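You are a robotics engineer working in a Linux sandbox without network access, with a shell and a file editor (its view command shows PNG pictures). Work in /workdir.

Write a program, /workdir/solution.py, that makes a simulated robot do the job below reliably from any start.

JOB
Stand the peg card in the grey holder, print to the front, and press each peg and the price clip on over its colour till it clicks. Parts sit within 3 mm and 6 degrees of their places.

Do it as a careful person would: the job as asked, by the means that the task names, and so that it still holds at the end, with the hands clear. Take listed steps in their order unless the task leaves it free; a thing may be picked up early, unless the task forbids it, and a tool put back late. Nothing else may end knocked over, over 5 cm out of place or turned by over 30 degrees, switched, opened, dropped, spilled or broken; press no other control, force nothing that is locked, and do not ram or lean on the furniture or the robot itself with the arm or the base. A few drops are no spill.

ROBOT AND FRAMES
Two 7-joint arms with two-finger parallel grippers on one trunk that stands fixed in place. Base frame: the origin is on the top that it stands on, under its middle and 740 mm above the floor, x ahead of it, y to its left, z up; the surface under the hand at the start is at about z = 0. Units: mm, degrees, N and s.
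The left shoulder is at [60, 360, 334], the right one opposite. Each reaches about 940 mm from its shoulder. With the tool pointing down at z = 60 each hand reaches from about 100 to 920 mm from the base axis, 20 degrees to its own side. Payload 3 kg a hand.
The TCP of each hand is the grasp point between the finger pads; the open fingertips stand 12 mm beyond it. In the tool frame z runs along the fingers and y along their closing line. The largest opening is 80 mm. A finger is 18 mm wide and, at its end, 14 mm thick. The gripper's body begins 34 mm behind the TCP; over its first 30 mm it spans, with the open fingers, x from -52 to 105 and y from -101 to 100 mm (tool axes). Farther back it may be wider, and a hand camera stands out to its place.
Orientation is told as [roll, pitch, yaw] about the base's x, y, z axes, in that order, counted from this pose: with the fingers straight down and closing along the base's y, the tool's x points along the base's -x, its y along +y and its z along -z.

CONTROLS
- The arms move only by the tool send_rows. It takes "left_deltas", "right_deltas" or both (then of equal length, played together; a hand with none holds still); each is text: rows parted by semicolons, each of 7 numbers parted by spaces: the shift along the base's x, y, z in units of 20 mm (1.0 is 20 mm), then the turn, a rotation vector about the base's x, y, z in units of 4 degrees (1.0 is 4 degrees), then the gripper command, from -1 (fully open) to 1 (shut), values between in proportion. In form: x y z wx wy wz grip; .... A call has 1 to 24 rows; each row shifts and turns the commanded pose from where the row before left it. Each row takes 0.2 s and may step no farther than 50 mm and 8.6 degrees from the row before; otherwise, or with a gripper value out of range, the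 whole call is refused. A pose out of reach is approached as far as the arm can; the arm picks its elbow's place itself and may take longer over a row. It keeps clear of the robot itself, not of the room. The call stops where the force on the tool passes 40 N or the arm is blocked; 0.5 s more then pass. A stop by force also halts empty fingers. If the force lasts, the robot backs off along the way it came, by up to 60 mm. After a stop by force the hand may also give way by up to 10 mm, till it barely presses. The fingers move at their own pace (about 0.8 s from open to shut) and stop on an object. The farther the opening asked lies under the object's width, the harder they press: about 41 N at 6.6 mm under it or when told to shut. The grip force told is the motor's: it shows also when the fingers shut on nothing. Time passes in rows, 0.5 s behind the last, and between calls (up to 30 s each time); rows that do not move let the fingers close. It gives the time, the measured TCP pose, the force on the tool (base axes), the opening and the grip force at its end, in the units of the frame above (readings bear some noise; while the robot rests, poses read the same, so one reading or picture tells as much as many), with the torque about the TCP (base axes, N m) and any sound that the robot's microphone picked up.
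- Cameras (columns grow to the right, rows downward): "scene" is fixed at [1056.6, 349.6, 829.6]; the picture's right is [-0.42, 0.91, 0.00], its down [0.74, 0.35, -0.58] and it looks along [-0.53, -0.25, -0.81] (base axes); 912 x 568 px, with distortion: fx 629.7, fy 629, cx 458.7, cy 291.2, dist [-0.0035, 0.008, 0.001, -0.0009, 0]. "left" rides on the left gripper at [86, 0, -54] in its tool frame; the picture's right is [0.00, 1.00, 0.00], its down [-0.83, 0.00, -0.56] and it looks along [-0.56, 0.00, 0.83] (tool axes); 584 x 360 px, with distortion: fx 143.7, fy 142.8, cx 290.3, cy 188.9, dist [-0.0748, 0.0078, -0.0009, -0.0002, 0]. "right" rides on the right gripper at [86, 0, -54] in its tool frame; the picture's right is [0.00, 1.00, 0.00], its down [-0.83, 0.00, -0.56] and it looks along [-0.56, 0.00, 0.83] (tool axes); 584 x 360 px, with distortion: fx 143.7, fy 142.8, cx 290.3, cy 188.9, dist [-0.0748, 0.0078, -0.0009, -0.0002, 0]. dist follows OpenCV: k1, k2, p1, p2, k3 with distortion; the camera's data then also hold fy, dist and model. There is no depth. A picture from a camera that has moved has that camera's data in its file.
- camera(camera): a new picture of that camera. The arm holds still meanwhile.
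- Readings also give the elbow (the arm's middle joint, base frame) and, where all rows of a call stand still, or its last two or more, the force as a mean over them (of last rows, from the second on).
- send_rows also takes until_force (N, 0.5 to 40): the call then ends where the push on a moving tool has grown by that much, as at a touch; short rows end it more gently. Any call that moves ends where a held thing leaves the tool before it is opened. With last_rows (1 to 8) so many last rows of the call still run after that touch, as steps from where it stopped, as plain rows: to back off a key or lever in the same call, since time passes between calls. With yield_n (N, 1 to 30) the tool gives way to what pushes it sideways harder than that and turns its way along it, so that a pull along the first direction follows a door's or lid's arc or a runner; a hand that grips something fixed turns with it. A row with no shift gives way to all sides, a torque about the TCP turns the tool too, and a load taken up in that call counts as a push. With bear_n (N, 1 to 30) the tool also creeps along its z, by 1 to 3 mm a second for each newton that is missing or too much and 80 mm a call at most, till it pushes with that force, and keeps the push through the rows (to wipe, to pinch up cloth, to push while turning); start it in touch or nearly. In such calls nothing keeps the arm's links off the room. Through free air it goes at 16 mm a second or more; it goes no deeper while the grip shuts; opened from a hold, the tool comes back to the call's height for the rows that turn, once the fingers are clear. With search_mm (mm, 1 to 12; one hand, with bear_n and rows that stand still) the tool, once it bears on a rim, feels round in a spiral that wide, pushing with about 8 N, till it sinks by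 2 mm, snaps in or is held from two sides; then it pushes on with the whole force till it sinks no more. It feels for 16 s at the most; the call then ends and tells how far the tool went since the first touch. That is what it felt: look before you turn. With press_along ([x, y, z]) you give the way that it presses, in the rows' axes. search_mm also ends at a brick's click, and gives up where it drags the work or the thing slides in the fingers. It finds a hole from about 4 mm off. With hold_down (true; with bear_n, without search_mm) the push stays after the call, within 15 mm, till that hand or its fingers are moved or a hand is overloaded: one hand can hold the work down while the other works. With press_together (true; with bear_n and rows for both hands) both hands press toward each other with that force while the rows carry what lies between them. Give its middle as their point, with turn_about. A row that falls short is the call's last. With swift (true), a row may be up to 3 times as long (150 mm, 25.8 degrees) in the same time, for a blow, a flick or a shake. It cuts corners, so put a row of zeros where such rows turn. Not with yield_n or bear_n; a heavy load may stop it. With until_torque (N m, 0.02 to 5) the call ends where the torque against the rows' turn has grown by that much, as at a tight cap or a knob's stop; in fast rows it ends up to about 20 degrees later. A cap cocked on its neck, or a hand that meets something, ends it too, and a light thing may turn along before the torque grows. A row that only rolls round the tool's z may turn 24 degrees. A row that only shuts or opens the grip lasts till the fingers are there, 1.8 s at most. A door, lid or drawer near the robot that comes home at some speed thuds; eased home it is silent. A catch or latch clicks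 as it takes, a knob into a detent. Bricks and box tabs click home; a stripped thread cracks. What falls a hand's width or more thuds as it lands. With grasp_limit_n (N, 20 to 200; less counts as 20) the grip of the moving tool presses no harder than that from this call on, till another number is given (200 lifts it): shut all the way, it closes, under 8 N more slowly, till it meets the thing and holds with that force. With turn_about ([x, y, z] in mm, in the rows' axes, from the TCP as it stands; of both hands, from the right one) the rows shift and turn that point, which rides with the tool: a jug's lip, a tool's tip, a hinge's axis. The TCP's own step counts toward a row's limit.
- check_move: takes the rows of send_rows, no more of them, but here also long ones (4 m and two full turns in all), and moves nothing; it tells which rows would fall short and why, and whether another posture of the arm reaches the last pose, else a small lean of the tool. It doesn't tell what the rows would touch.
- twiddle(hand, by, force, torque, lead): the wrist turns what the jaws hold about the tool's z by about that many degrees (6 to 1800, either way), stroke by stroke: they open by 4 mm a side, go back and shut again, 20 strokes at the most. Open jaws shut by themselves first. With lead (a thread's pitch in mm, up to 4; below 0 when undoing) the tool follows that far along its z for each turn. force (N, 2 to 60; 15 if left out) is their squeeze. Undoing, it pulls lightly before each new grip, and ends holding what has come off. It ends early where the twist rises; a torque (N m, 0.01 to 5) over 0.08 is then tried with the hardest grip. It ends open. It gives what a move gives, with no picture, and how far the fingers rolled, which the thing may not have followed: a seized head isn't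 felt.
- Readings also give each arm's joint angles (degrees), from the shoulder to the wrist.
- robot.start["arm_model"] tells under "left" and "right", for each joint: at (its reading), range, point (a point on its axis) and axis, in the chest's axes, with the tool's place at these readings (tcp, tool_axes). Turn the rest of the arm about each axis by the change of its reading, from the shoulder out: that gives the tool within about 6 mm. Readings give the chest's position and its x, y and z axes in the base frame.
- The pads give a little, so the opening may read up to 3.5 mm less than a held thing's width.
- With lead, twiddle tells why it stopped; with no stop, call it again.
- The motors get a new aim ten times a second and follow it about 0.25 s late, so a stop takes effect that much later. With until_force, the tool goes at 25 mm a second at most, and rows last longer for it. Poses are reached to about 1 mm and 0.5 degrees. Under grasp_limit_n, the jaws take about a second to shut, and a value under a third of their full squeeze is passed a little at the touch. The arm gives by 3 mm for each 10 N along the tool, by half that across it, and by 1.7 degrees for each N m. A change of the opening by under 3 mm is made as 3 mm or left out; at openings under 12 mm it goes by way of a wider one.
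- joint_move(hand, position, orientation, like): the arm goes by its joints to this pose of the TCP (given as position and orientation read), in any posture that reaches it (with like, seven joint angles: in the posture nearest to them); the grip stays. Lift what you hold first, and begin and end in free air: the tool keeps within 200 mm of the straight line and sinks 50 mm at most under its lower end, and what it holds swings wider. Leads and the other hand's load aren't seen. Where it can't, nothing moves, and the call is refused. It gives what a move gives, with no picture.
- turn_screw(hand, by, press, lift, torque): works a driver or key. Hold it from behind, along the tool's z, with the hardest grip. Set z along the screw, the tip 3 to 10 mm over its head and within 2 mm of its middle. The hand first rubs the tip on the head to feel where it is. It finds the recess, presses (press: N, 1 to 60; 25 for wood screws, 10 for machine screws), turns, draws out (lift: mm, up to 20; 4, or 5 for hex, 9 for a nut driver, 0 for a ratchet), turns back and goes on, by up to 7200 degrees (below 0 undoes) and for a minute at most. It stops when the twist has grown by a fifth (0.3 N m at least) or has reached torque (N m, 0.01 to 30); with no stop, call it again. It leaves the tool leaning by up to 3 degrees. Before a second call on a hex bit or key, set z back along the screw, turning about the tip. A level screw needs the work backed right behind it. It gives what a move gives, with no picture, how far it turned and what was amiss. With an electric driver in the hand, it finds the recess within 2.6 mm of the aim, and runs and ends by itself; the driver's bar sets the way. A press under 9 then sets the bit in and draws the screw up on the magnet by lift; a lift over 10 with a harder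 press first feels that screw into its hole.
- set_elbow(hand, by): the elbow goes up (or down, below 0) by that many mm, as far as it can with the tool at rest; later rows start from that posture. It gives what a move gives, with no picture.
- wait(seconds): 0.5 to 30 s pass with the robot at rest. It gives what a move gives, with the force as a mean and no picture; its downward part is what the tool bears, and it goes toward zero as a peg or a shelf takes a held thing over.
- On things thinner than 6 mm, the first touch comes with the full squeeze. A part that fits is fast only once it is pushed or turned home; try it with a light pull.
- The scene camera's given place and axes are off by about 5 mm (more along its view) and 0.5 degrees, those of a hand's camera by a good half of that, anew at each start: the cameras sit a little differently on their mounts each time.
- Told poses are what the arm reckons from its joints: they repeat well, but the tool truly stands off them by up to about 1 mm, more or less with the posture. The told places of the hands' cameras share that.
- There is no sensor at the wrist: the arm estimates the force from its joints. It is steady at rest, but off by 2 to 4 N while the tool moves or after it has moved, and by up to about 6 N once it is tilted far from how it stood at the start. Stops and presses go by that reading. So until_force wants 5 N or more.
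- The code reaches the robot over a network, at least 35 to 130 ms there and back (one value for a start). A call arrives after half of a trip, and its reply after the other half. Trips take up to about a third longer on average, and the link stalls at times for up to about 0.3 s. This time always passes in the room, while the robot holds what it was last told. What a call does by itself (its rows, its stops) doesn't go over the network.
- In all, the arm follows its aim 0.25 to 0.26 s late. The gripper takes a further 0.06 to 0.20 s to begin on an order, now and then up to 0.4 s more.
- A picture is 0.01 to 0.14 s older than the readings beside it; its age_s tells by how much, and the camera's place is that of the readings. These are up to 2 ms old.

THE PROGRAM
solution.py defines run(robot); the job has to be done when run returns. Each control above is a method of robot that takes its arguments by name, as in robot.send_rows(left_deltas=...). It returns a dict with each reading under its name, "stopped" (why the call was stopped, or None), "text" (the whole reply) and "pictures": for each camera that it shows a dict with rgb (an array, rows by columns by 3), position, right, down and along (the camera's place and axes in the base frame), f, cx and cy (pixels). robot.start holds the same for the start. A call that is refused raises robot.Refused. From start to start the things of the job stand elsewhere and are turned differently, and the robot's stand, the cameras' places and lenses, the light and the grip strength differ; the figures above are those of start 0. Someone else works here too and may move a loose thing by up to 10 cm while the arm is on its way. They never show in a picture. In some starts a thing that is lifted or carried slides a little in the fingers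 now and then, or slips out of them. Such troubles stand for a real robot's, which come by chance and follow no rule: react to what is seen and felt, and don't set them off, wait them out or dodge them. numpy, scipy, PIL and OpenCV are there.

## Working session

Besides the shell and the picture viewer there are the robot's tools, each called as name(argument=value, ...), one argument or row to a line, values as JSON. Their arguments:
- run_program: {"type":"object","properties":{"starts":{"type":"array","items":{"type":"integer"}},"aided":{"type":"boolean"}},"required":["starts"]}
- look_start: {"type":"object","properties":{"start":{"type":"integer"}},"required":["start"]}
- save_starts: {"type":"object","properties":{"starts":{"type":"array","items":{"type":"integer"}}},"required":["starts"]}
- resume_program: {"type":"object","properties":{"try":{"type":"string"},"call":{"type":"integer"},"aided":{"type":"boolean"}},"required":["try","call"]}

Start 0 reads:
time_s: 0.0
left_position: [570.8, 393.1, 313.4]
left_orientation: [0.0, 0.0, 0.0]
left_ft_force: [0.0, 0.0, 0.0]
left_wrist_torque: [0.0, 0.0, 0.0]
left_gripper_width: 80.1
left_gripper_force: 0.0
left_joint angles: [-3.7, -4.9, 0.0, 127.2, 0.0, 57.7, -3.7]
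left_elbow: [115.1, 364.1, 656.0]
right_position: [549.1, -98.3, 248.4]
right_orientation: [0.0, 0.0, 0.0]
right_ft_force: [0.0, 0.0, 0.0]
right_wrist_torque: [0.0, 0.0, 0.0]
right_gripper_width: 80.1
right_gripper_force: 0.1
right_joint angles: [44.8, 7.1, -17.0, 123.1, 2.7, 50.2, 26.3]
right_elbow: [160.1, -294.0, 637.8]
chest position: [-0.0, -0.0, 334.0]
chest axes: [[1.0, -0.0002, 0.0], [0.0002, 1.0, 0.0], [0.0, 0.0, 1.0]]
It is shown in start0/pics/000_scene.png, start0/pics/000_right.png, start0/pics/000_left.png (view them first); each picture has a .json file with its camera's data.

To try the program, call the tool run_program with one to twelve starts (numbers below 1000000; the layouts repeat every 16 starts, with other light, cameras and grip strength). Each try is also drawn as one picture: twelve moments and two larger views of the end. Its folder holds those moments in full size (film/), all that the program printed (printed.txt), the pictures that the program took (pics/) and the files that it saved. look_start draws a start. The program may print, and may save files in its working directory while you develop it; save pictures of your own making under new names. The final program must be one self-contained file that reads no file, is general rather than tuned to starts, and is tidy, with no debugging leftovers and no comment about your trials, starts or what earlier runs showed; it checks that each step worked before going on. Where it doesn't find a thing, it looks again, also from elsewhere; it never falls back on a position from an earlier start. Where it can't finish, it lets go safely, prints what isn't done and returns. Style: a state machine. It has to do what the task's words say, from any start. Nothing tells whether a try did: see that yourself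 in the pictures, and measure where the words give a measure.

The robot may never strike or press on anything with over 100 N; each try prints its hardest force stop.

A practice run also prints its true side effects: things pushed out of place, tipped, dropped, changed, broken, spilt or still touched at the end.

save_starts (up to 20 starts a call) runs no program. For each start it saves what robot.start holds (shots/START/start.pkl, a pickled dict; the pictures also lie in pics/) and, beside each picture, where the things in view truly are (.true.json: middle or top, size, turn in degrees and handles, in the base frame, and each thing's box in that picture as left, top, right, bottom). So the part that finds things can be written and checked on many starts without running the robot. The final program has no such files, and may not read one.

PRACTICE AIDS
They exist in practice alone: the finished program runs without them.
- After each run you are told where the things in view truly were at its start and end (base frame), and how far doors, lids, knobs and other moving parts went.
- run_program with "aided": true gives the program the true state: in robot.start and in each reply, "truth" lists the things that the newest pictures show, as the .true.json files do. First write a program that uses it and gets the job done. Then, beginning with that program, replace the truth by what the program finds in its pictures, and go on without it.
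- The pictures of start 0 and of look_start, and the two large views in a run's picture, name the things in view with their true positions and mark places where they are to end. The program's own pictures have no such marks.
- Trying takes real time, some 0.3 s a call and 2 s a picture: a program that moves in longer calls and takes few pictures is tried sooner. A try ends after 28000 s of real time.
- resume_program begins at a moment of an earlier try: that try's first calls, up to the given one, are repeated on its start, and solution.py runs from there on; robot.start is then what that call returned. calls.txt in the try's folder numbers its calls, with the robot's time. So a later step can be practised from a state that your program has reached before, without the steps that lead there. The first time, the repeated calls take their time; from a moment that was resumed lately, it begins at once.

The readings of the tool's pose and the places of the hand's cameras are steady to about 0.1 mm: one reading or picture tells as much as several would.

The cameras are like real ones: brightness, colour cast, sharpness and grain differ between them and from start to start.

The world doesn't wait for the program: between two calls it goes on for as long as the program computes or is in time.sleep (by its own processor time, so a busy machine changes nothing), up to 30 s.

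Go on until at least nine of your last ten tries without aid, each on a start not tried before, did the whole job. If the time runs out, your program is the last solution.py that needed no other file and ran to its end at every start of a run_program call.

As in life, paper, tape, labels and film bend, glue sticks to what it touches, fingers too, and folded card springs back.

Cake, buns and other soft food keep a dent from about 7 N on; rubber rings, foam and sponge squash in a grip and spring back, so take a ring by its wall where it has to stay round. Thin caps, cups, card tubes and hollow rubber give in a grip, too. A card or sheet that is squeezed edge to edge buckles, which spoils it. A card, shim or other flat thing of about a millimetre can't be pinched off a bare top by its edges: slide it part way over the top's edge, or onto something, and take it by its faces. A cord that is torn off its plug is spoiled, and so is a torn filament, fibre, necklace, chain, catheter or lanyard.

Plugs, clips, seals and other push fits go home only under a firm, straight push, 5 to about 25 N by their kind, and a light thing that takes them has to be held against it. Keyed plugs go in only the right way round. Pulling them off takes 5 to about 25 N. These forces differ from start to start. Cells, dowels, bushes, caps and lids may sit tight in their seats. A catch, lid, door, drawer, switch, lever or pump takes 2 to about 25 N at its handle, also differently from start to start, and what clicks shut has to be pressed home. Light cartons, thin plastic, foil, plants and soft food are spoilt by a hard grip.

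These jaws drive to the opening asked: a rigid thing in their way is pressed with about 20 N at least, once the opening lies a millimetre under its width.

```bash
cd /workdir; ls -laR . | head -50; cat start0/pics/*.json
```

```text
.:
total 16
drwxr-xr-x  4 agent agent 4096 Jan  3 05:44 .
drwxr-xr-x 22 root  root  4096 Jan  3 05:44 ..
drwxr-xr-x  2 agent agent 4096 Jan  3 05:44 pics
drwxr-xr-x  3 agent agent 4096 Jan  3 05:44 start0

./pics:
total 8
drwxr-xr-x 2 agent agent 4096 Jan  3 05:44 .
drwxr-xr-x 4 agent agent 4096 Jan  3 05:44 ..

./start0:
total 12
drwxr-xr-x 3 agent agent 4096 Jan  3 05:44 .
drwxr-xr-x 4 agent agent 4096 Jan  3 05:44 ..
drwxr-xr-x 2 agent agent 4096 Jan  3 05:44 pics

./start0/pics:
total 1152
drwxr-xr-x 2 agent agent   4096 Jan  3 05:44 .
drwxr-xr-x 3 agent agent   4096 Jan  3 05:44 ..
-rw-r--r-- 1 agent agent    271 Jan  1  1970 000_left.json
-rw-r--r-- 1 agent agent 252631 Jan  1  1970 000_left.png
-rw-r--r-- 1 agent agent    271 Jan  1  1970 000_right.json
-rw-r--r-- 1 agent agent 276937 Jan  1  1970 000_right.png
-rw-r--r-- 1 agent agent    272 Jan  1  1970 000_scene.json
-rw-r--r-- 1 agent agent 626201 Jan  1  1970 000_scene.png
{"position": [484.8, 393.7, 366.9], "right": [-0.001, 1.0, 0.0017], "down": [0.8279, -0.0001, 0.5608], "along": [0.5608, 0.002, -0.8279], "f": 143.7, "cx": 290.3, "cy": 188.9, "fy": 142.8, "dist": [-0.0748, 0.0078, -0.0009, -0.0002, 0], "model": "radial", "age_s": 0.074}{"position": [462.1, -97.2, 302.2], "right": [-0.0014, 1.0, 0.0013], "down": [0.8276, 0.0004, 0.5614], "along": [0.5614, 0.0019, -0.8276], "f": 143.7, "cx": 290.3, "cy": 188.9, "fy": 142.8, "dist": [-0.0748, 0.0078, -0.0009, -0.0002, 0], "model": "radial", "age_s": 0.07}{"position": [1056.6, 349.6, 829.6], "right": [-0.4244, 0.9055, 0.0], "down":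 [0.7371, 0.3455, -0.5808], "along": [-0.5259, -0.2465, -0.814], "f": 629.7, "cx": 458.7, "cy": 291.2, "fy": 629.0, "dist": [-0.0035, 0.008, 0.001, -0.0009, 0], "model": "radial", "age_s": 0.088}
```

View /workdir/start0/pics/000_scene.png

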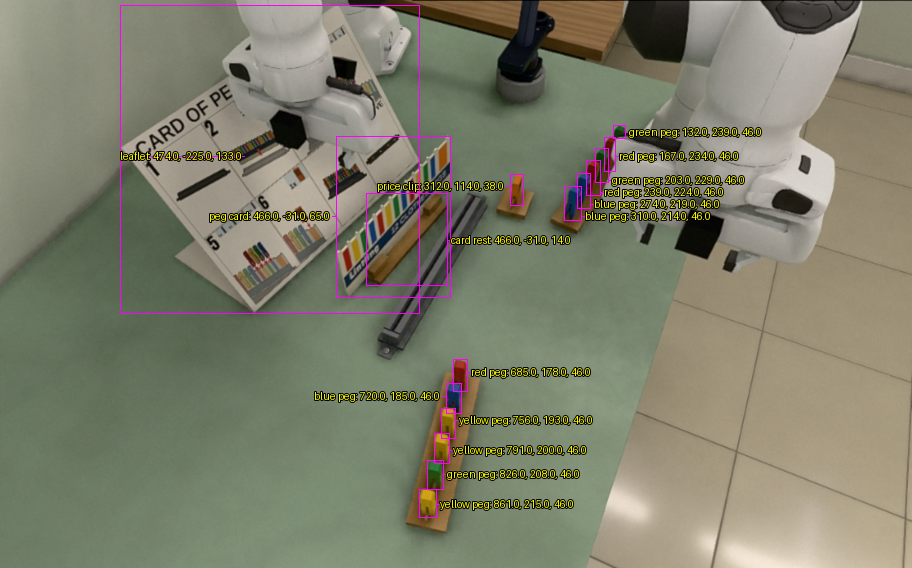

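View /workdir/start0/pics/000_right.png

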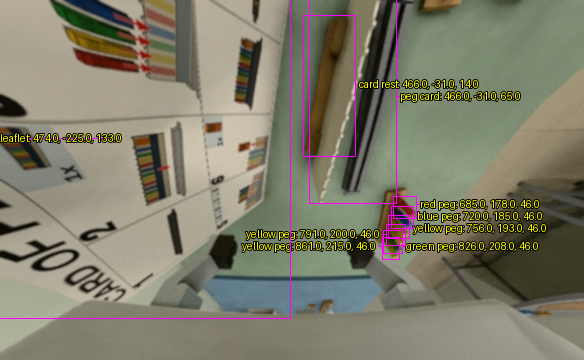

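View /workdir/start0/pics/000_left.png

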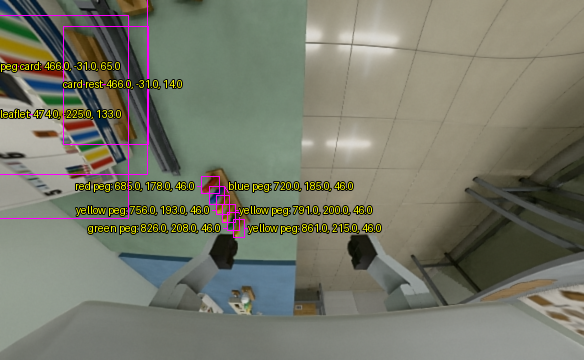

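save_starts(
  starts=[0,1,2,3,4,5,6,7,8,9,10,11,12,13,14,15],
)

```text
shots/0: start.pkl, pics/000_scene.true.json, pics/000_right.true.json, pics/000_left.true.json
shots/1: start.pkl, pics/000_scene.true.json, pics/000_right.true.json, pics/000_left.true.json
shots/2: start.pkl, pics/000_scene.true.json, pics/000_right.true.json, pics/000_left.true.json
shots/3: start.pkl, pics/000_scene.true.json, pics/000_right.true.json, pics/000_left.true.json
shots/4: start.pkl, pics/000_scene.true.json, pics/000_right.true.json, pics/000_left.true.json
shots/5: start.pkl, pics/000_scene.true.json, pics/000_right.true.json, pics/000_left.true.json
shots/6: start.pkl, pics/000_scene.true.json, pics/000_right.true.json, pics/000_left.true.json
shots/7: start.pkl, pics/000_scene.true.json, pics/000_right.true.json, pics/000_left.true.json
shots/8: start.pkl, pics/000_scene.true.json, pics/000_right.true.json, pics/000_left.true.json
shots/9: start.pkl, pics/000_scene.true.json, pics/000_right.true.json, pics/000_left.true.json
shots/10: start.pkl, pics/000_scene.true.json, pics/000_right.true.json, pics/000_left.true.json
shots/11: start.pkl, pics/000_scene.true.json, pics/000_right.true.json, pics/000_left.true.json
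shots/12: start.pkl, pics/000_scene.true.json, pics/000_right.true.json, pics/000_left.true.json
shots/13: start.pkl, pics/000_scene.true.json, pics/000_right.true.json, pics/000_left.true.json
shots/14: start.pkl, pics/000_scene.true.json, pics/000_right.true.json, pics/000_left.true.json
shots/15: start.pkl, pics/000_scene.true.json, pics/000_right.true.json, pics/000_left.true.json
```

```bash
cd /workdir; ls -R shots | head -40; nproc; free -g; python3 -c "import cv2, scipy, numpy; print(cv2.__version__, scipy.__version__, numpy.__version__)"; python3 --version; pip list 2>/dev/null
```

```text
shots:
0
1
10
11
12
13
14
15
2
3
4
5
6
7
8
9

shots/0:
pics
start.pkl

shots/0/pics:
000_left.json
000_left.png
000_left.true.json
000_right.json
000_right.png
000_right.true.json
000_scene.json
000_scene.png
000_scene.true.json

shots/1:
pics
start.pkl

shots/1/pics:
000_left.json
000_left.png
2
               total        used        free      shared  buff/cache   available
Mem:               3           0           3           0           0           3
Swap:              0           0           0
4.12.0 1.16.1 2.3.5
Python 3.13.15
```

```bash
cd /workdir; cat shots/0/pics/000_scene.true.json; echo; python3 -c "
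import pickle
d=pickle.load(open('shots/0/start.pkl','rb'))
for k,v in d.items():
    if k!='pictures': print(k, ':', v)
for k,v in d['pictures'].items():
    print(k,{a:(b if a!='rgb' else b.shape) for a,b in v.items()})
"
```

```text
{"time_s": 0.0, "things": [{"name": "peg card", "centre": [466.0, -31.0, 65.0], "size": [300.0, 3.0, 110.0], "yaw": 173.0, "tilt": 0, "foot_top_z": [10.0, 120.0], "box": [336, 136, 450, 297]}, {"name": "red peg", "centre": [685.0, 178.0, 46.0], "size": [12.0, 17.0, 68.0], "yaw": -168.0, "tilt": 0, "foot_top_z": [12.0, 80.0], "box": [453, 359, 467, 391]}, {"name": "yellow peg", "centre": [861.0, 215.0, 46.0], "size": [12.0, 17.0, 68.0], "yaw": -168.0, "tilt": 0, "foot_top_z": [12.0, 80.0], "box": [419, 489, 436, 517]}, {"name": "green peg", "centre": [203.0, 229.0, 46.0], "size": [12.0, 17.0, 68.0], "yaw": 172.0, "tilt": 0, "foot_top_z": [12.0, 80.0], "box": [595, 148, 608, 182]}, {"name": "blue peg", "centre": [274.0, 219.0, 46.0], "size": [12.0, 17.0, 68.0], "yaw": 172.0, "tilt": 0, "foot_top_z": [12.0, 80.0], "box": [577, 173, 590, 208]}, {"name": "red peg", "centre": [167.0, 234.0, 46.0], "size": [12.0, 17.0, 68.0], "yaw": 172.0, "tilt": 0, "foot_top_z": [12.0, 80.0], "box": [604, 137, 615, 171]}, {"name": "yellow peg", "centre": [756.0, 193.0, 46.0], "size": [12.0, 17.0, 68.0], "yaw": -168.0, "tilt": 0, "foot_top_z": [12.0, 80.0], "box": [441, 408, 455, 438]}, {"name": "green peg", "centre": [826.0, 208.0, 46.0], "size": [12.0, 17.0, 68.0], "yaw": -168.0, "tilt": 0, "foot_top_z": [12.0, 80.0], "box": [427, 460, 443, 489]}, {"name": "blue peg", "centre": [310.0, 214.0, 46.0], "size": [12.0, 17.0, 68.0], "yaw": 172.0, "tilt": 0, "foot_top_z": [12.0, 80.0], "box": [564, 186, 581, 220]}, {"name": "red peg", "centre": [239.0, 224.0, 46.0],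 "size": [12.0, 17.0, 68.0], "yaw": 172.0, "tilt": 0, "foot_top_z": [12.0, 80.0], "box": [586, 160, 600, 195]}, {"name": "yellow peg", "centre": [791.0, 200.0, 46.0], "size": [12.0, 17.0, 68.0], "yaw": -168.0, "tilt": 0, "foot_top_z": [12.0, 80.0], "box": [434, 433, 449, 463]}, {"name": "green peg", "centre": [132.0, 239.0, 46.0], "size": [12.0, 17.0, 68.0], "yaw": 172.0, "tilt": 0, "foot_top_z": [12.0, 80.0], "box": [613, 125, 625, 138]}, {"name": "blue peg", "centre": [720.0, 185.0, 46.0], "size": [12.0, 17.0, 68.0], "yaw": -168.0, "tilt": 0, "foot_top_z": [12.0, 80.0], "box": [446, 383, 461, 413]}, {"name": "price clip", "centre": [312.0, 114.0, 38.0], "size": [24.0, 11.0, 52.0], "yaw": -174.0, "tilt": 0, "foot_top_z": [12.0, 64.0], "box": [510, 174, 523, 205]}, {"name": "leaflet", "centre": [474.0, -225.0, 133.0], "size": [420.0, 193.0, 265.0], "yaw": 169.0, "tilt": 0, "foot_top_z": [0.0, 265.0], "box": [120, 5, 419, 313]}, {"name": "card rest", "centre": [466.0, -31.0, 14.0], "size": [200.0, 52.0, 28.0], "yaw": 173.0, "tilt": 0, "foot_top_z": [0.0, 28.0], "box": [366, 193, 447, 285]}]}
stopped : None
text : time_s: 0.0
left_position: [570.8, 393.1, 313.4]
left_orientation: [0.0, 0.0, 0.0]
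left_ft_force: [0.0, 0.0, 0.0]
left_wrist_torque: [0.0, 0.0, 0.0]
left_gripper_width: 80.1
left_gripper_force: 0.0
left_joint angles: [-3.7, -4.9, 0.0, 127.2, 0.0, 57.7, -3.7]
left_elbow: [115.1, 364.1, 656.0]
right_position: [549.1, -98.3, 248.4]
right_orientation: [0.0, 0.0, 0.0]
right_ft_force: [0.0, 0.0, 0.0]
right_wrist_torque: [0.0, 0.0, 0.0]
right_gripper_width: 80.1
right_gripper_force: 0.1
right_joint angles: [44.8, 7.1, -17.0, 123.1, 2.7, 50.2, 26.3]
right_elbow: [160.1, -294.0, 637.8]
chest position: [-0.0, -0.0, 334.0]
chest axes: [[1.0, -0.0002, 0.0], [0.0002, 1.0, 0.0], [0.0, 0.0, 1.0]]
time_s : 0.0
left_position : [570.8, 393.1, 313.4]
left_orientation : [0.0, 0.0, 0.0]
left_ft_force : [0.0, 0.0, 0.0]
left_wrist_torque : [0.0, 0.0, 0.0]
left_gripper_width : 80.1
left_gripper_force : 0.0
left_joint angles : [-3.7, -4.9, 0.0, 127.2, 0.0, 57.7, -3.7]
left_elbow : [115.1, 364.1, 656.0]
right_position : [549.1, -98.3, 248.4]
right_orientation : [0.0, 0.0, 0.0]
right_ft_force : [0.0, 0.0, 0.0]
right_wrist_torque : [0.0, 0.0, 0.0]
right_gripper_width : 80.1
right_gripper_force : 0.1
right_joint angles : [44.8, 7.1, -17.0, 123.1, 2.7, 50.2, 26.3]
right_elbow : [160.1, -294.0, 637.8]
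chest position : [-0.0, -0.0, 334.0]
chest axes : [[1.0, -0.0002, 0.0], [0.0002, 1.0, 0.0], [0.0, 0.0, 1.0]]
arm_model : {'left': {'at': [-3.71, -4.9, -0.01, 127.2, -0.02, 57.72, -3.73], 'range': [[-164.0, 164.0], [-99.0, 99.0], [-164.0, 164.0], [6.0, 174.0], [-164.0, 164.0], [-33.0, 179.0], [-209.0, 119.0]], 'point': [[60.0, 360.0, 0.0], [60.0, 360.0, 0.0], [33.1, 358.3, 314.9], [115.1, 363.6, 321.9], [483.0, 387.5, 186.5], [483.0, 387.5, 186.5], [570.8, 393.2, 79.5]], 'axis': [[0.0, 0.0, -1.0], [-0.0647, 0.9979, 0.0], [0.0853, 0.0055, -0.9963], [-0.0649, 0.9979, 0.0], [-0.8435, -0.0548, 0.5343], [-0.0647, 0.9979, 0.0003], [0.0003, -0.0003, 1.0]], 'slides': [False, False, False, False, False, False, False], 'tcp': [570.7, 393.3, -20.5], 'tool_axes': [[-1.0, 0.0004, 0.0003], [0.0004, 1.0, 0.0003], [-0.0003, 0.0003, -1.0]]}, 'right': {'at': [44.82, 7.07, -16.95, 123.08, 2.68, 50.19, 26.27], 'range': [[-164.0, 164.0], [-99.0, 99.0], [-164.0, 164.0], [6.0, 174.0], [-164.0, 164.0], [-33.0, 179.0], [-209.0, 119.0]], 'point': [[60.0, -360.0, 0.0], [60.0, -360.0, 0.0], [87.6, -332.6, 313.6], [160.1, -294.5, 303.9], [470.2, -137.1, 121.4], [470.2, -137.1, 121.4], [549.1, -98.1, 14.4]], 'axis': [[0.0, 0.0, 1.0], [-0.7049, 0.7093, 0.0], [0.0872, 0.0867, 0.9924], [-0.469, 0.8824, -0.0359], [0.6888, 0.3401, -0.6403], [-0.4427, 0.8967, 0.0001], [-0.0001, 0.0, -1.0]], 'slides': [False, False, False, False, False, False, False], 'tcp': [549.1, -98.1, -85.6], 'tool_axes': [[-1.0, 0.0, 0.0001], [0.0, 1.0, 0.0], [-0.0001, 0.0, -1.0]]}}
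scene {'position': array([1056.6,  349.6,  829.6]), 'right': array([-0.4244,  0.9055,  0.    ]), 'down': array([ 0.7371,  0.3455, -0.5808]), 'along': array([-0.5259, -0.2465, -0.814 ]), 'f': 629.7, 'cx': 458.7, 'cy': 291.2, 'fy': 629.0, 'dist': array([-0.0035,  0.008 ,  0.001 , -0.0009,  0.    ]), 'model': 'radial', 'age_s': 0.088, 'rgb': (568, 912, 3)}
right {'position': array([462.1, -97.2, 302.2]), 'right': array([-0.0014,  1.    ,  0.0013]), 'down': array([8.276e-01, 4.000e-04, 5.614e-01]), 'along': array([ 0.5614,  0.0019, -0.8276]), 'f': 143.7, 'cx': 290.3, 'cy': 188.9, 'fy': 142.8, 'dist': array([-0.0748,  0.0078, -0.0009, -0.0002,  0.    ]), 'model': 'radial', 'age_s': 0.07, 'rgb': (360, 584, 3)}
left {'position': array([484.8, 393.7, 366.9]), 'right': array([-0.001 ,  1.    ,  0.0017]), 'down': array([ 8.279e-01, -1.000e-04,  5.608e-01]), 'along': array([ 0.5608,  0.002 , -0.8279]), 'f': 143.7, 'cx': 290.3, 'cy': 188.9, 'fy': 142.8, 'dist': array([-0.0748,  0.0078, -0.0009, -0.0002,  0.    ]), 'model': 'radial', 'age_s': 0.074, 'rgb': (360, 584, 3)}
```

View /workdir/shots/0/pics/000_scene.png

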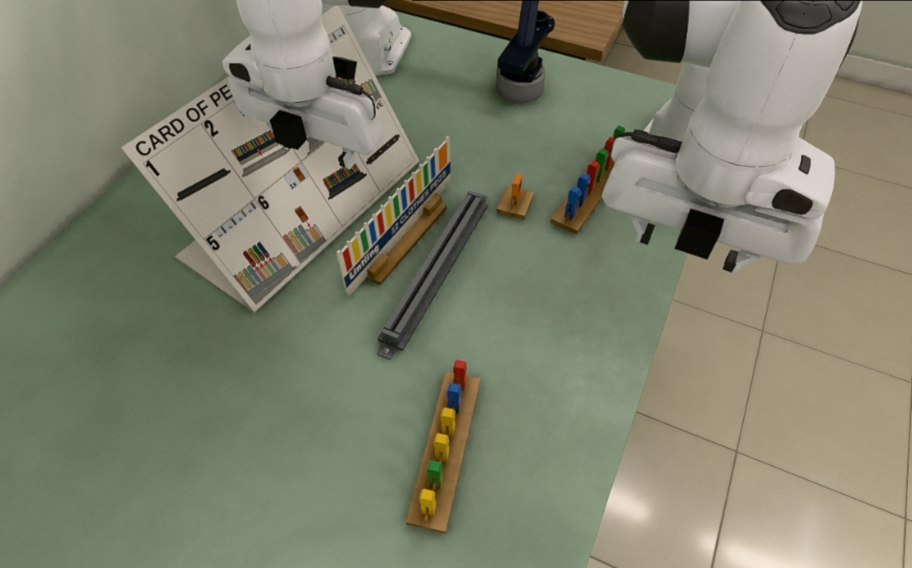

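```bash
cd /workdir; mkdir -p dev; cat > dev/mont.py <<'E'
import cv2, numpy as np, sys
for g in range(4):
    ims=[cv2.imread(f'shots/{s}/pics/000_scene.png') for s in range(g*4,g*4+4)]
    for i,im in enumerate(ims): cv2.putText(im,str(g*4+i),(10,550),0,1,(0,0,255),2)
    print([i.shape for i in ims])
    cv2.imwrite(f'dev/m{g}.png',np.vstack([np.hstack(ims[:2]),np.hstack(ims[2:])]))
E
python3 dev/mont.py; python3 -c "
import json,pickle
for s in range(16):
    d=pickle.load(open(f'shots/{s}/start.pkl','rb'))
    t=json.load(open(f'shots/{s}/pics/000_scene.true.json'))
    print(s,d['left_position'],d['right_position'],d['pictures']['scene']['position'],d['chest position'], d['pictures']['left']['f'], d['pictures']['scene']['f'])
    for x in t['things']: print('   ',x['name'],x['centre'],x['size'],x['yaw'],x['tilt'])
" | head -150
```

```text
[(568, 912, 3), (568, 912, 3), (568, 912, 3), (568, 912, 3)]
[(568, 912, 3), (568, 912, 3), (568, 912, 3), (568, 912, 3)]
[(568, 912, 3), (568, 912, 3), (568, 912, 3), (568, 912, 3)]
[(568, 912, 3), (568, 912, 3), (568, 912, 3), (568, 912, 3)]
0 [570.8, 393.1, 313.4] [549.1, -98.3, 248.4] [1056.6  349.6  829.6] [-0.0, -0.0, 334.0] 143.7 629.7
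    peg card [466.0, -31.0, 65.0] [300.0, 3.0, 110.0] 173.0 0
    red peg [685.0, 178.0, 46.0] [12.0, 17.0, 68.0] -168.0 0
    yellow peg [861.0, 215.0, 46.0] [12.0, 17.0, 68.0] -168.0 0
    green peg [203.0, 229.0, 46.0] [12.0, 17.0, 68.0] 172.0 0
    blue peg [274.0, 219.0, 46.0] [12.0, 17.0, 68.0] 172.0 0
    red peg [167.0, 234.0, 46.0] [12.0, 17.0, 68.0] 172.0 0
    yellow peg [756.0, 193.0, 46.0] [12.0, 17.0, 68.0] -168.0 0
    green peg [826.0, 208.0, 46.0] [12.0, 17.0, 68.0] -168.0 0
    blue peg [310.0, 214.0, 46.0] [12.0, 17.0, 68.0] 172.0 0
    red peg [239.0, 224.0, 46.0] [12.0, 17.0, 68.0] 172.0 0
    yellow peg [791.0, 200.0, 46.0] [12.0, 17.0, 68.0] -168.0 0
    green peg [132.0, 239.0, 46.0] [12.0, 17.0, 68.0] 172.0 0
    blue peg [720.0, 185.0, 46.0] [12.0, 17.0, 68.0] -168.0 0
    price clip [312.0, 114.0, 38.0] [24.0, 11.0, 52.0] -174.0 0
    leaflet [474.0, -225.0, 133.0] [420.0, 193.0, 265.0] 169.0 0
    card rest [466.0, -31.0, 14.0] [200.0, 52.0, 28.0] 173.0 0
1 [563.7, 93.8, 258.5] [380.4, -347.9, 342.0] [1293.4 -754.6  865.1] [-0.0, 0.0, 333.9] 143.7 771.7
    peg card [526.0, 59.0, 65.0] [300.0, 3.0, 110.0] 5.0 0
    red peg [288.0, -172.0, 46.0] [12.0, 17.0, 68.0] 5.0 0
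    yellow peg [109.0, -187.0, 46.0] [12.0, 17.0, 68.0] 5.0 0
    green peg [732.0, -201.0, 46.0] [12.0, 17.0, 68.0] -26.0 0
    blue peg [667.0, -169.0, 46.0] [12.0, 17.0, 68.0] -26.0 0
    red peg [764.0, -217.0, 46.0] [12.0, 17.0, 68.0] -26.0 0
    yellow peg [216.0, -178.0, 46.0] [12.0, 17.0, 68.0] 5.0 0
    green peg [145.0, -184.0, 46.0] [12.0, 17.0, 68.0] 5.0 0
    blue peg [635.0, -153.0, 46.0] [12.0, 17.0, 68.0] -26.0 0
    red peg [700.0, -185.0, 46.0] [12.0, 17.0, 68.0] -26.0 0
    yellow peg [181.0, -181.0, 46.0] [12.0, 17.0, 68.0] 5.0 0
    green peg [796.0, -233.0, 46.0] [12.0, 17.0, 68.0] -26.0 0
    blue peg [252.0, -175.0, 46.0] [12.0, 17.0, 68.0] 5.0 0
    price clip [826.0, 39.0, 38.0] [24.0, 11.0, 52.0] 4.0 0
    leaflet [575.0, 236.0, 133.0] [420.0, 193.0, 265.0] -7.0 0
    card rest [526.0, 59.0, 14.0] [200.0, 52.0, 28.0] 5.0 0
2 [677.7, 12.4, 280.6] [351.8, -416.5, 351.5] [1069.4 -624.1  631.1] [0.1, -0.0, 333.9] 143.7 771.7
    peg card [482.0, -21.0, 65.0] [300.0, 3.0, 110.0] 0.0 0
    red peg [339.0, -255.0, 46.0] [12.0, 17.0, 68.0] 28.0 0
    yellow peg [181.0, -341.0, 46.0] [12.0, 17.0, 68.0] 28.0 0
    green peg [618.0, -201.0, 46.0] [12.0, 17.0, 68.0] 5.0 0
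    blue peg [547.0, -207.0, 46.0] [12.0, 17.0, 68.0] 5.0 0
    red peg [654.0, -197.0, 46.0] [12.0, 17.0, 68.0] 5.0 0
    yellow peg [276.0, -289.0, 46.0] [12.0, 17.0, 68.0] 28.0 0
    green peg [212.0, -324.0, 46.0] [12.0, 17.0, 68.0] 28.0 0
    blue peg [511.0, -211.0, 46.0] [12.0, 17.0, 68.0] 5.0 0
    red peg [582.0, -204.0, 46.0] [12.0, 17.0, 68.0] 5.0 0
    yellow peg [244.0, -307.0, 46.0] [12.0, 17.0, 68.0] 28.0 0
    green peg [690.0, -194.0, 46.0] [12.0, 17.0, 68.0] 5.0 0
    blue peg [307.0, -272.0, 46.0] [12.0, 17.0, 68.0] 28.0 0
    price clip [706.0, -105.0, 38.0] [24.0, 11.0, 52.0] 26.0 0
    clip rail [706.0, -105.0, 15.0] [60.0, 52.0, 30.0] 26.0 0
    leaflet [508.0, 187.0, 133.0] [420.0, 193.0, 265.0] 10.0 0
3 [551.0, 25.9, 286.9] [497.9, -317.4, 344.6] [1187.9 -313.5  795.4] [0.0, 0.0, 333.9] 143.7 771.7
    peg card [466.0, -2.0, 65.0] [300.0, 3.0, 110.0] 10.0 0
    red peg [481.0, -215.0, 46.0] [12.0, 17.0, 68.0] -9.0 0
    yellow peg [303.0, -187.0, 46.0] [12.0, 17.0, 68.0] -9.0 0
    green peg [774.0, -192.0, 46.0] [12.0, 17.0, 68.0] 5.0 0
    blue peg [702.0, -199.0, 46.0] [12.0, 17.0, 68.0] 5.0 0
    red peg [810.0, -189.0, 46.0] [12.0, 17.0, 68.0] 5.0 0
    yellow peg [410.0, -204.0, 46.0] [12.0, 17.0, 68.0] -9.0 0
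    green peg [338.0, -192.0, 46.0] [12.0, 17.0, 68.0] -9.0 0
    blue peg [666.0, -202.0, 46.0] [12.0, 17.0, 68.0] 5.0 0
    red peg [738.0, -196.0, 46.0] [12.0, 17.0, 68.0] 5.0 0
    yellow peg [374.0, -198.0, 46.0] [12.0, 17.0, 68.0] -9.0 0
    green peg [846.0, -186.0, 46.0] [12.0, 17.0, 68.0] 5.0 0
    blue peg [445.0, -209.0, 46.0] [12.0, 17.0, 68.0] -9.0 0
    price clip [812.0, -3.0, 38.0] [24.0, 11.0, 52.0] 32.0 0
    card rest [466.0, -2.0, 14.0] [200.0, 52.0, 28.0] 10.0 0
    leaflet [517.0, 276.0, 133.0] [420.0, 193.0, 265.0] 20.0 0
4 [553.1, 85.7, 322.4] [497.4, -389.7, 299.2] [1066.6 -509.4  735.4] [0.2, 0.1, 333.9] 143.7 698.2
    peg card [569.0, 50.0, 65.0] [300.0, 3.0, 110.0] 2.0 0
    red peg [268.0, -222.0, 46.0] [12.0, 17.0, 68.0] -37.0 0
    yellow peg [126.0, -112.0, 46.0] [12.0, 17.0, 68.0] -37.0 0
    green peg [768.0, -185.0, 46.0] [12.0, 17.0, 68.0] 29.0 0
    blue peg [705.0, -219.0, 46.0] [12.0, 17.0, 68.0] 29.0 0
    red peg [800.0, -167.0, 46.0] [12.0, 17.0, 68.0] 29.0 0
    yellow peg [211.0, -178.0, 46.0] [12.0, 17.0, 68.0] -37.0 0
    green peg [154.0, -134.0, 46.0] [12.0, 17.0, 68.0] -37.0 0
    blue peg [673.0, -237.0, 46.0] [12.0, 17.0, 68.0] 29.0 0
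    red peg [736.0, -202.0, 46.0] [12.0, 17.0, 68.0] 29.0 0
    yellow peg [183.0, -156.0, 46.0] [12.0, 17.0, 68.0] -37.0 0
    green peg [831.0, -150.0, 46.0] [12.0, 17.0, 68.0] 29.0 0
    blue peg [240.0, -200.0, 46.0] [12.0, 17.0, 68.0] -37.0 0
    price clip [732.0, -13.0, 38.0] [24.0, 11.0, 52.0] -19.0 0
    leaflet [583.0, 253.0, 133.0] [420.0, 193.0, 265.0] -12.0 0
    card rest [569.0, 50.0, 14.0] [200.0, 52.0, 28.0] 2.0 0
5 [539.2, 2.6, 266.7] [440.0, -410.7, 349.6] [1393.5 -411.4  940.6] [-0.0, -0.0, 333.9] 143.7 771.7
    peg card [577.0, 29.0, 65.0] [300.0, 3.0, 110.0] 6.0 0
    red peg [382.0, -250.0, 46.0] [12.0, 17.0, 68.0] -12.0 0
    yellow peg [206.0, -211.0, 46.0] [12.0, 17.0, 68.0] -12.0 0
    green peg [712.0, -263.0, 46.0] [12.0, 17.0, 68.0] -21.0 0
    blue peg [645.0, -237.0, 46.0] [12.0, 17.0, 68.0] -21.0 0
    red peg [746.0, -276.0, 46.0] [12.0, 17.0, 68.0] -21.0 0
    yellow peg [311.0, -234.0, 46.0] [12.0, 17.0, 68.0] -12.0 0
    green peg [241.0, -219.0, 46.0] [12.0, 17.0, 68.0] -12.0 0
    blue peg [612.0, -224.0, 46.0] [12.0, 17.0, 68.0] -21.0 0
    red peg [679.0, -250.0, 46.0] [12.0, 17.0, 68.0] -21.0 0
    yellow peg [276.0, -227.0, 46.0] [12.0, 17.0, 68.0] -12.0 0
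    green peg [780.0, -289.0, 46.0] [12.0, 17.0, 68.0] -21.0 0
    blue peg [346.0, -242.0, 46.0] [12.0, 17.0, 68.0] -12.0 0
    price clip [732.0, -129.0, 38.0] [24.0, 11.0, 52.0] -28.0 0
    card rest [577.0, 29.0, 14.0] [200.0, 52.0, 28.0] 6.0 0
    leaflet [536.0, 201.0, 133.0] [420.0, 193.0, 265.0] 2.0 0
6 [565.7, 62.7, 331.1] [457.6, -299.3, 267.1] [1517.4 -449.1  821.1] [-0.1, 0.1, 333.9] 143.7 771.7
    peg card [476.0, 40.0, 65.0] [300.0, 3.0, 110.0] 1.0 0
    red peg [402.0, -269.0, 46.0] [12.0, 17.0, 68.0] -4.0 0
    yellow peg [223.0, -255.0, 46.0] [12.0, 17.0, 68.0] -4.0 0
    green peg [709.0, -145.0, 46.0] [12.0, 17.0, 68.0] -11.0 0
    blue peg [639.0, -131.0, 46.0] [12.0, 17.0, 68.0] -11.0 0
    red peg [745.0, -152.0, 46.0] [12.0, 17.0, 68.0] -11.0 0
    yellow peg [330.0, -263.0, 46.0] [12.0, 17.0, 68.0] -4.0 0
    green peg [259.0, -258.0, 46.0] [12.0, 17.0, 68.0] -4.0 0
    blue peg [603.0, -124.0, 46.0] [12.0, 17.0, 68.0] -11.0 0
    red peg [674.0, -138.0, 46.0] [12.0, 17.0, 68.0] -11.0 0
    yellow peg [294.0, -261.0, 46.0] [12.0, 17.0, 68.0] -4.0 0
    green peg [780.0, -159.0, 46.0] [12.0, 17.0, 68.0] -11.0 0
    blue peg [366.0, -266.0, 46.0] [12.0, 17.0, 68.0] -4.0 0
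    price clip [754.0, 18.0, 38.0] [24.0, 11.0, 52.0] -10.0 0
    peg rail [312.0, -262.0, 15.0] [220.0, 52.0, 30.0] -4.0 0
    card rest [476.0, 40.0, 14.0] [200.0, 52.0, 28.0] 1.0 0
7 [619.4, 125.9, 324.8] [533.9, -359.0, 331.6] [ 986.6 -423.5  735.5] [-0.1, 0.0, 334.0] 143.7 647.4
    peg card [587.0, 38.0, 65.0] [300.0, 3.0, 110.0] 1.0 0
    red peg [310.0, -135.0, 46.0] [12.0, 17.0, 68.0] 22.0 0
    green peg [690.0, -196.0, 46.0] [12.0, 17.0, 68.0] 6.0 0
    blue peg [618.0, -204.0, 46.0] [12.0, 17.0, 68.0] 6.0 0
    red peg [726.0, -192.0, 46.0] [12.0, 17.0, 68.0] 6.0 0
    yellow peg [243.0, -162.0, 46.0] [12.0, 17.0, 68.0] 22.0 0
    green peg [176.0, -189.0, 46.0] [12.0, 17.0, 68.0] 22.0 0
    blue peg [582.0, -208.0, 46.0] [12.0, 17.0, 68.0] 6.0 0
    red peg [654.0, -200.0, 46.0] [12.0, 17.0, 68.0] 6.0 0
    yellow peg [210.0, -176.0, 46.0] [12.0, 17.0, 68.0] 22.0 0
    green peg [761.0, -188.0, 46.0] [12.0, 17.0, 68.0] 6.0 0
    blue peg [276.0, -149.0, 46.0] [12.0, 17.0, 68.0] 22.0 0
    price clip [755.0, -95.0, 38.0] [24.0, 11.0, 52.0] -7.0 0
    leaflet [508.0, 210.0, 133.0] [420.0, 193.0, 265.0] -8.0 0
    card rest [587.0, 38.0, 14.0] [200.0, 52.0, 28.0] 1.0 0
    peg rail [672.0, -198.0, 15.0] [220.0, 52.0, 30.0] 6.0 0
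8 [555.1, 71.4, 296.2] [482.4, -498.1, 255.7] [ 892.7 -579.8  853.9] [0.0, -0.2, 334.1] 143.7 771.7
    peg card [578.0, 8.0, 65.0] [300.0, 3.0, 110.0] -1.0 0
    red peg [331.0, -298.0, 46.0] [12.0, 17.0, 68.0] -32.0 0
    yellow peg [178.0, -203.0, 46.0] [12.0, 17.0, 68.0] -32.0 0
    green peg [675.0, -194.0, 46.0] [12.0, 17.0, 68.0] -7.0 0
    blue peg [603.0, -186.0, 46.0] [12.0, 17.0, 68.0] -7.0 0
    red peg [710.0, -198.0, 46.0] [12.0, 17.0, 68.0] -7.0 0
    yellow peg [270.0, -260.0, 46.0] [12.0, 17.0, 68.0] -32.0 0
    green peg [209.0, -222.0, 46.0] [12.0, 17.0, 68.0] -32.0 0
    blue peg [567.0, -181.0, 46.0] [12.0, 17.0, 68.0] -7.0 0
    red peg [639.0, -190.0, 46.0] [12.0, 17.0, 68.0] -7.0 0
    yellow peg [240.0, -241.0, 46.0] [12.0, 17.0, 68.0] -32.0 0
    green peg [746.0, -202.0, 46.0] [12.0, 17.0, 68.0] -7.0 0
    blue peg [301.0, -279.0, 46.0] [12.0, 17.0, 68.0] -32.0 0
```

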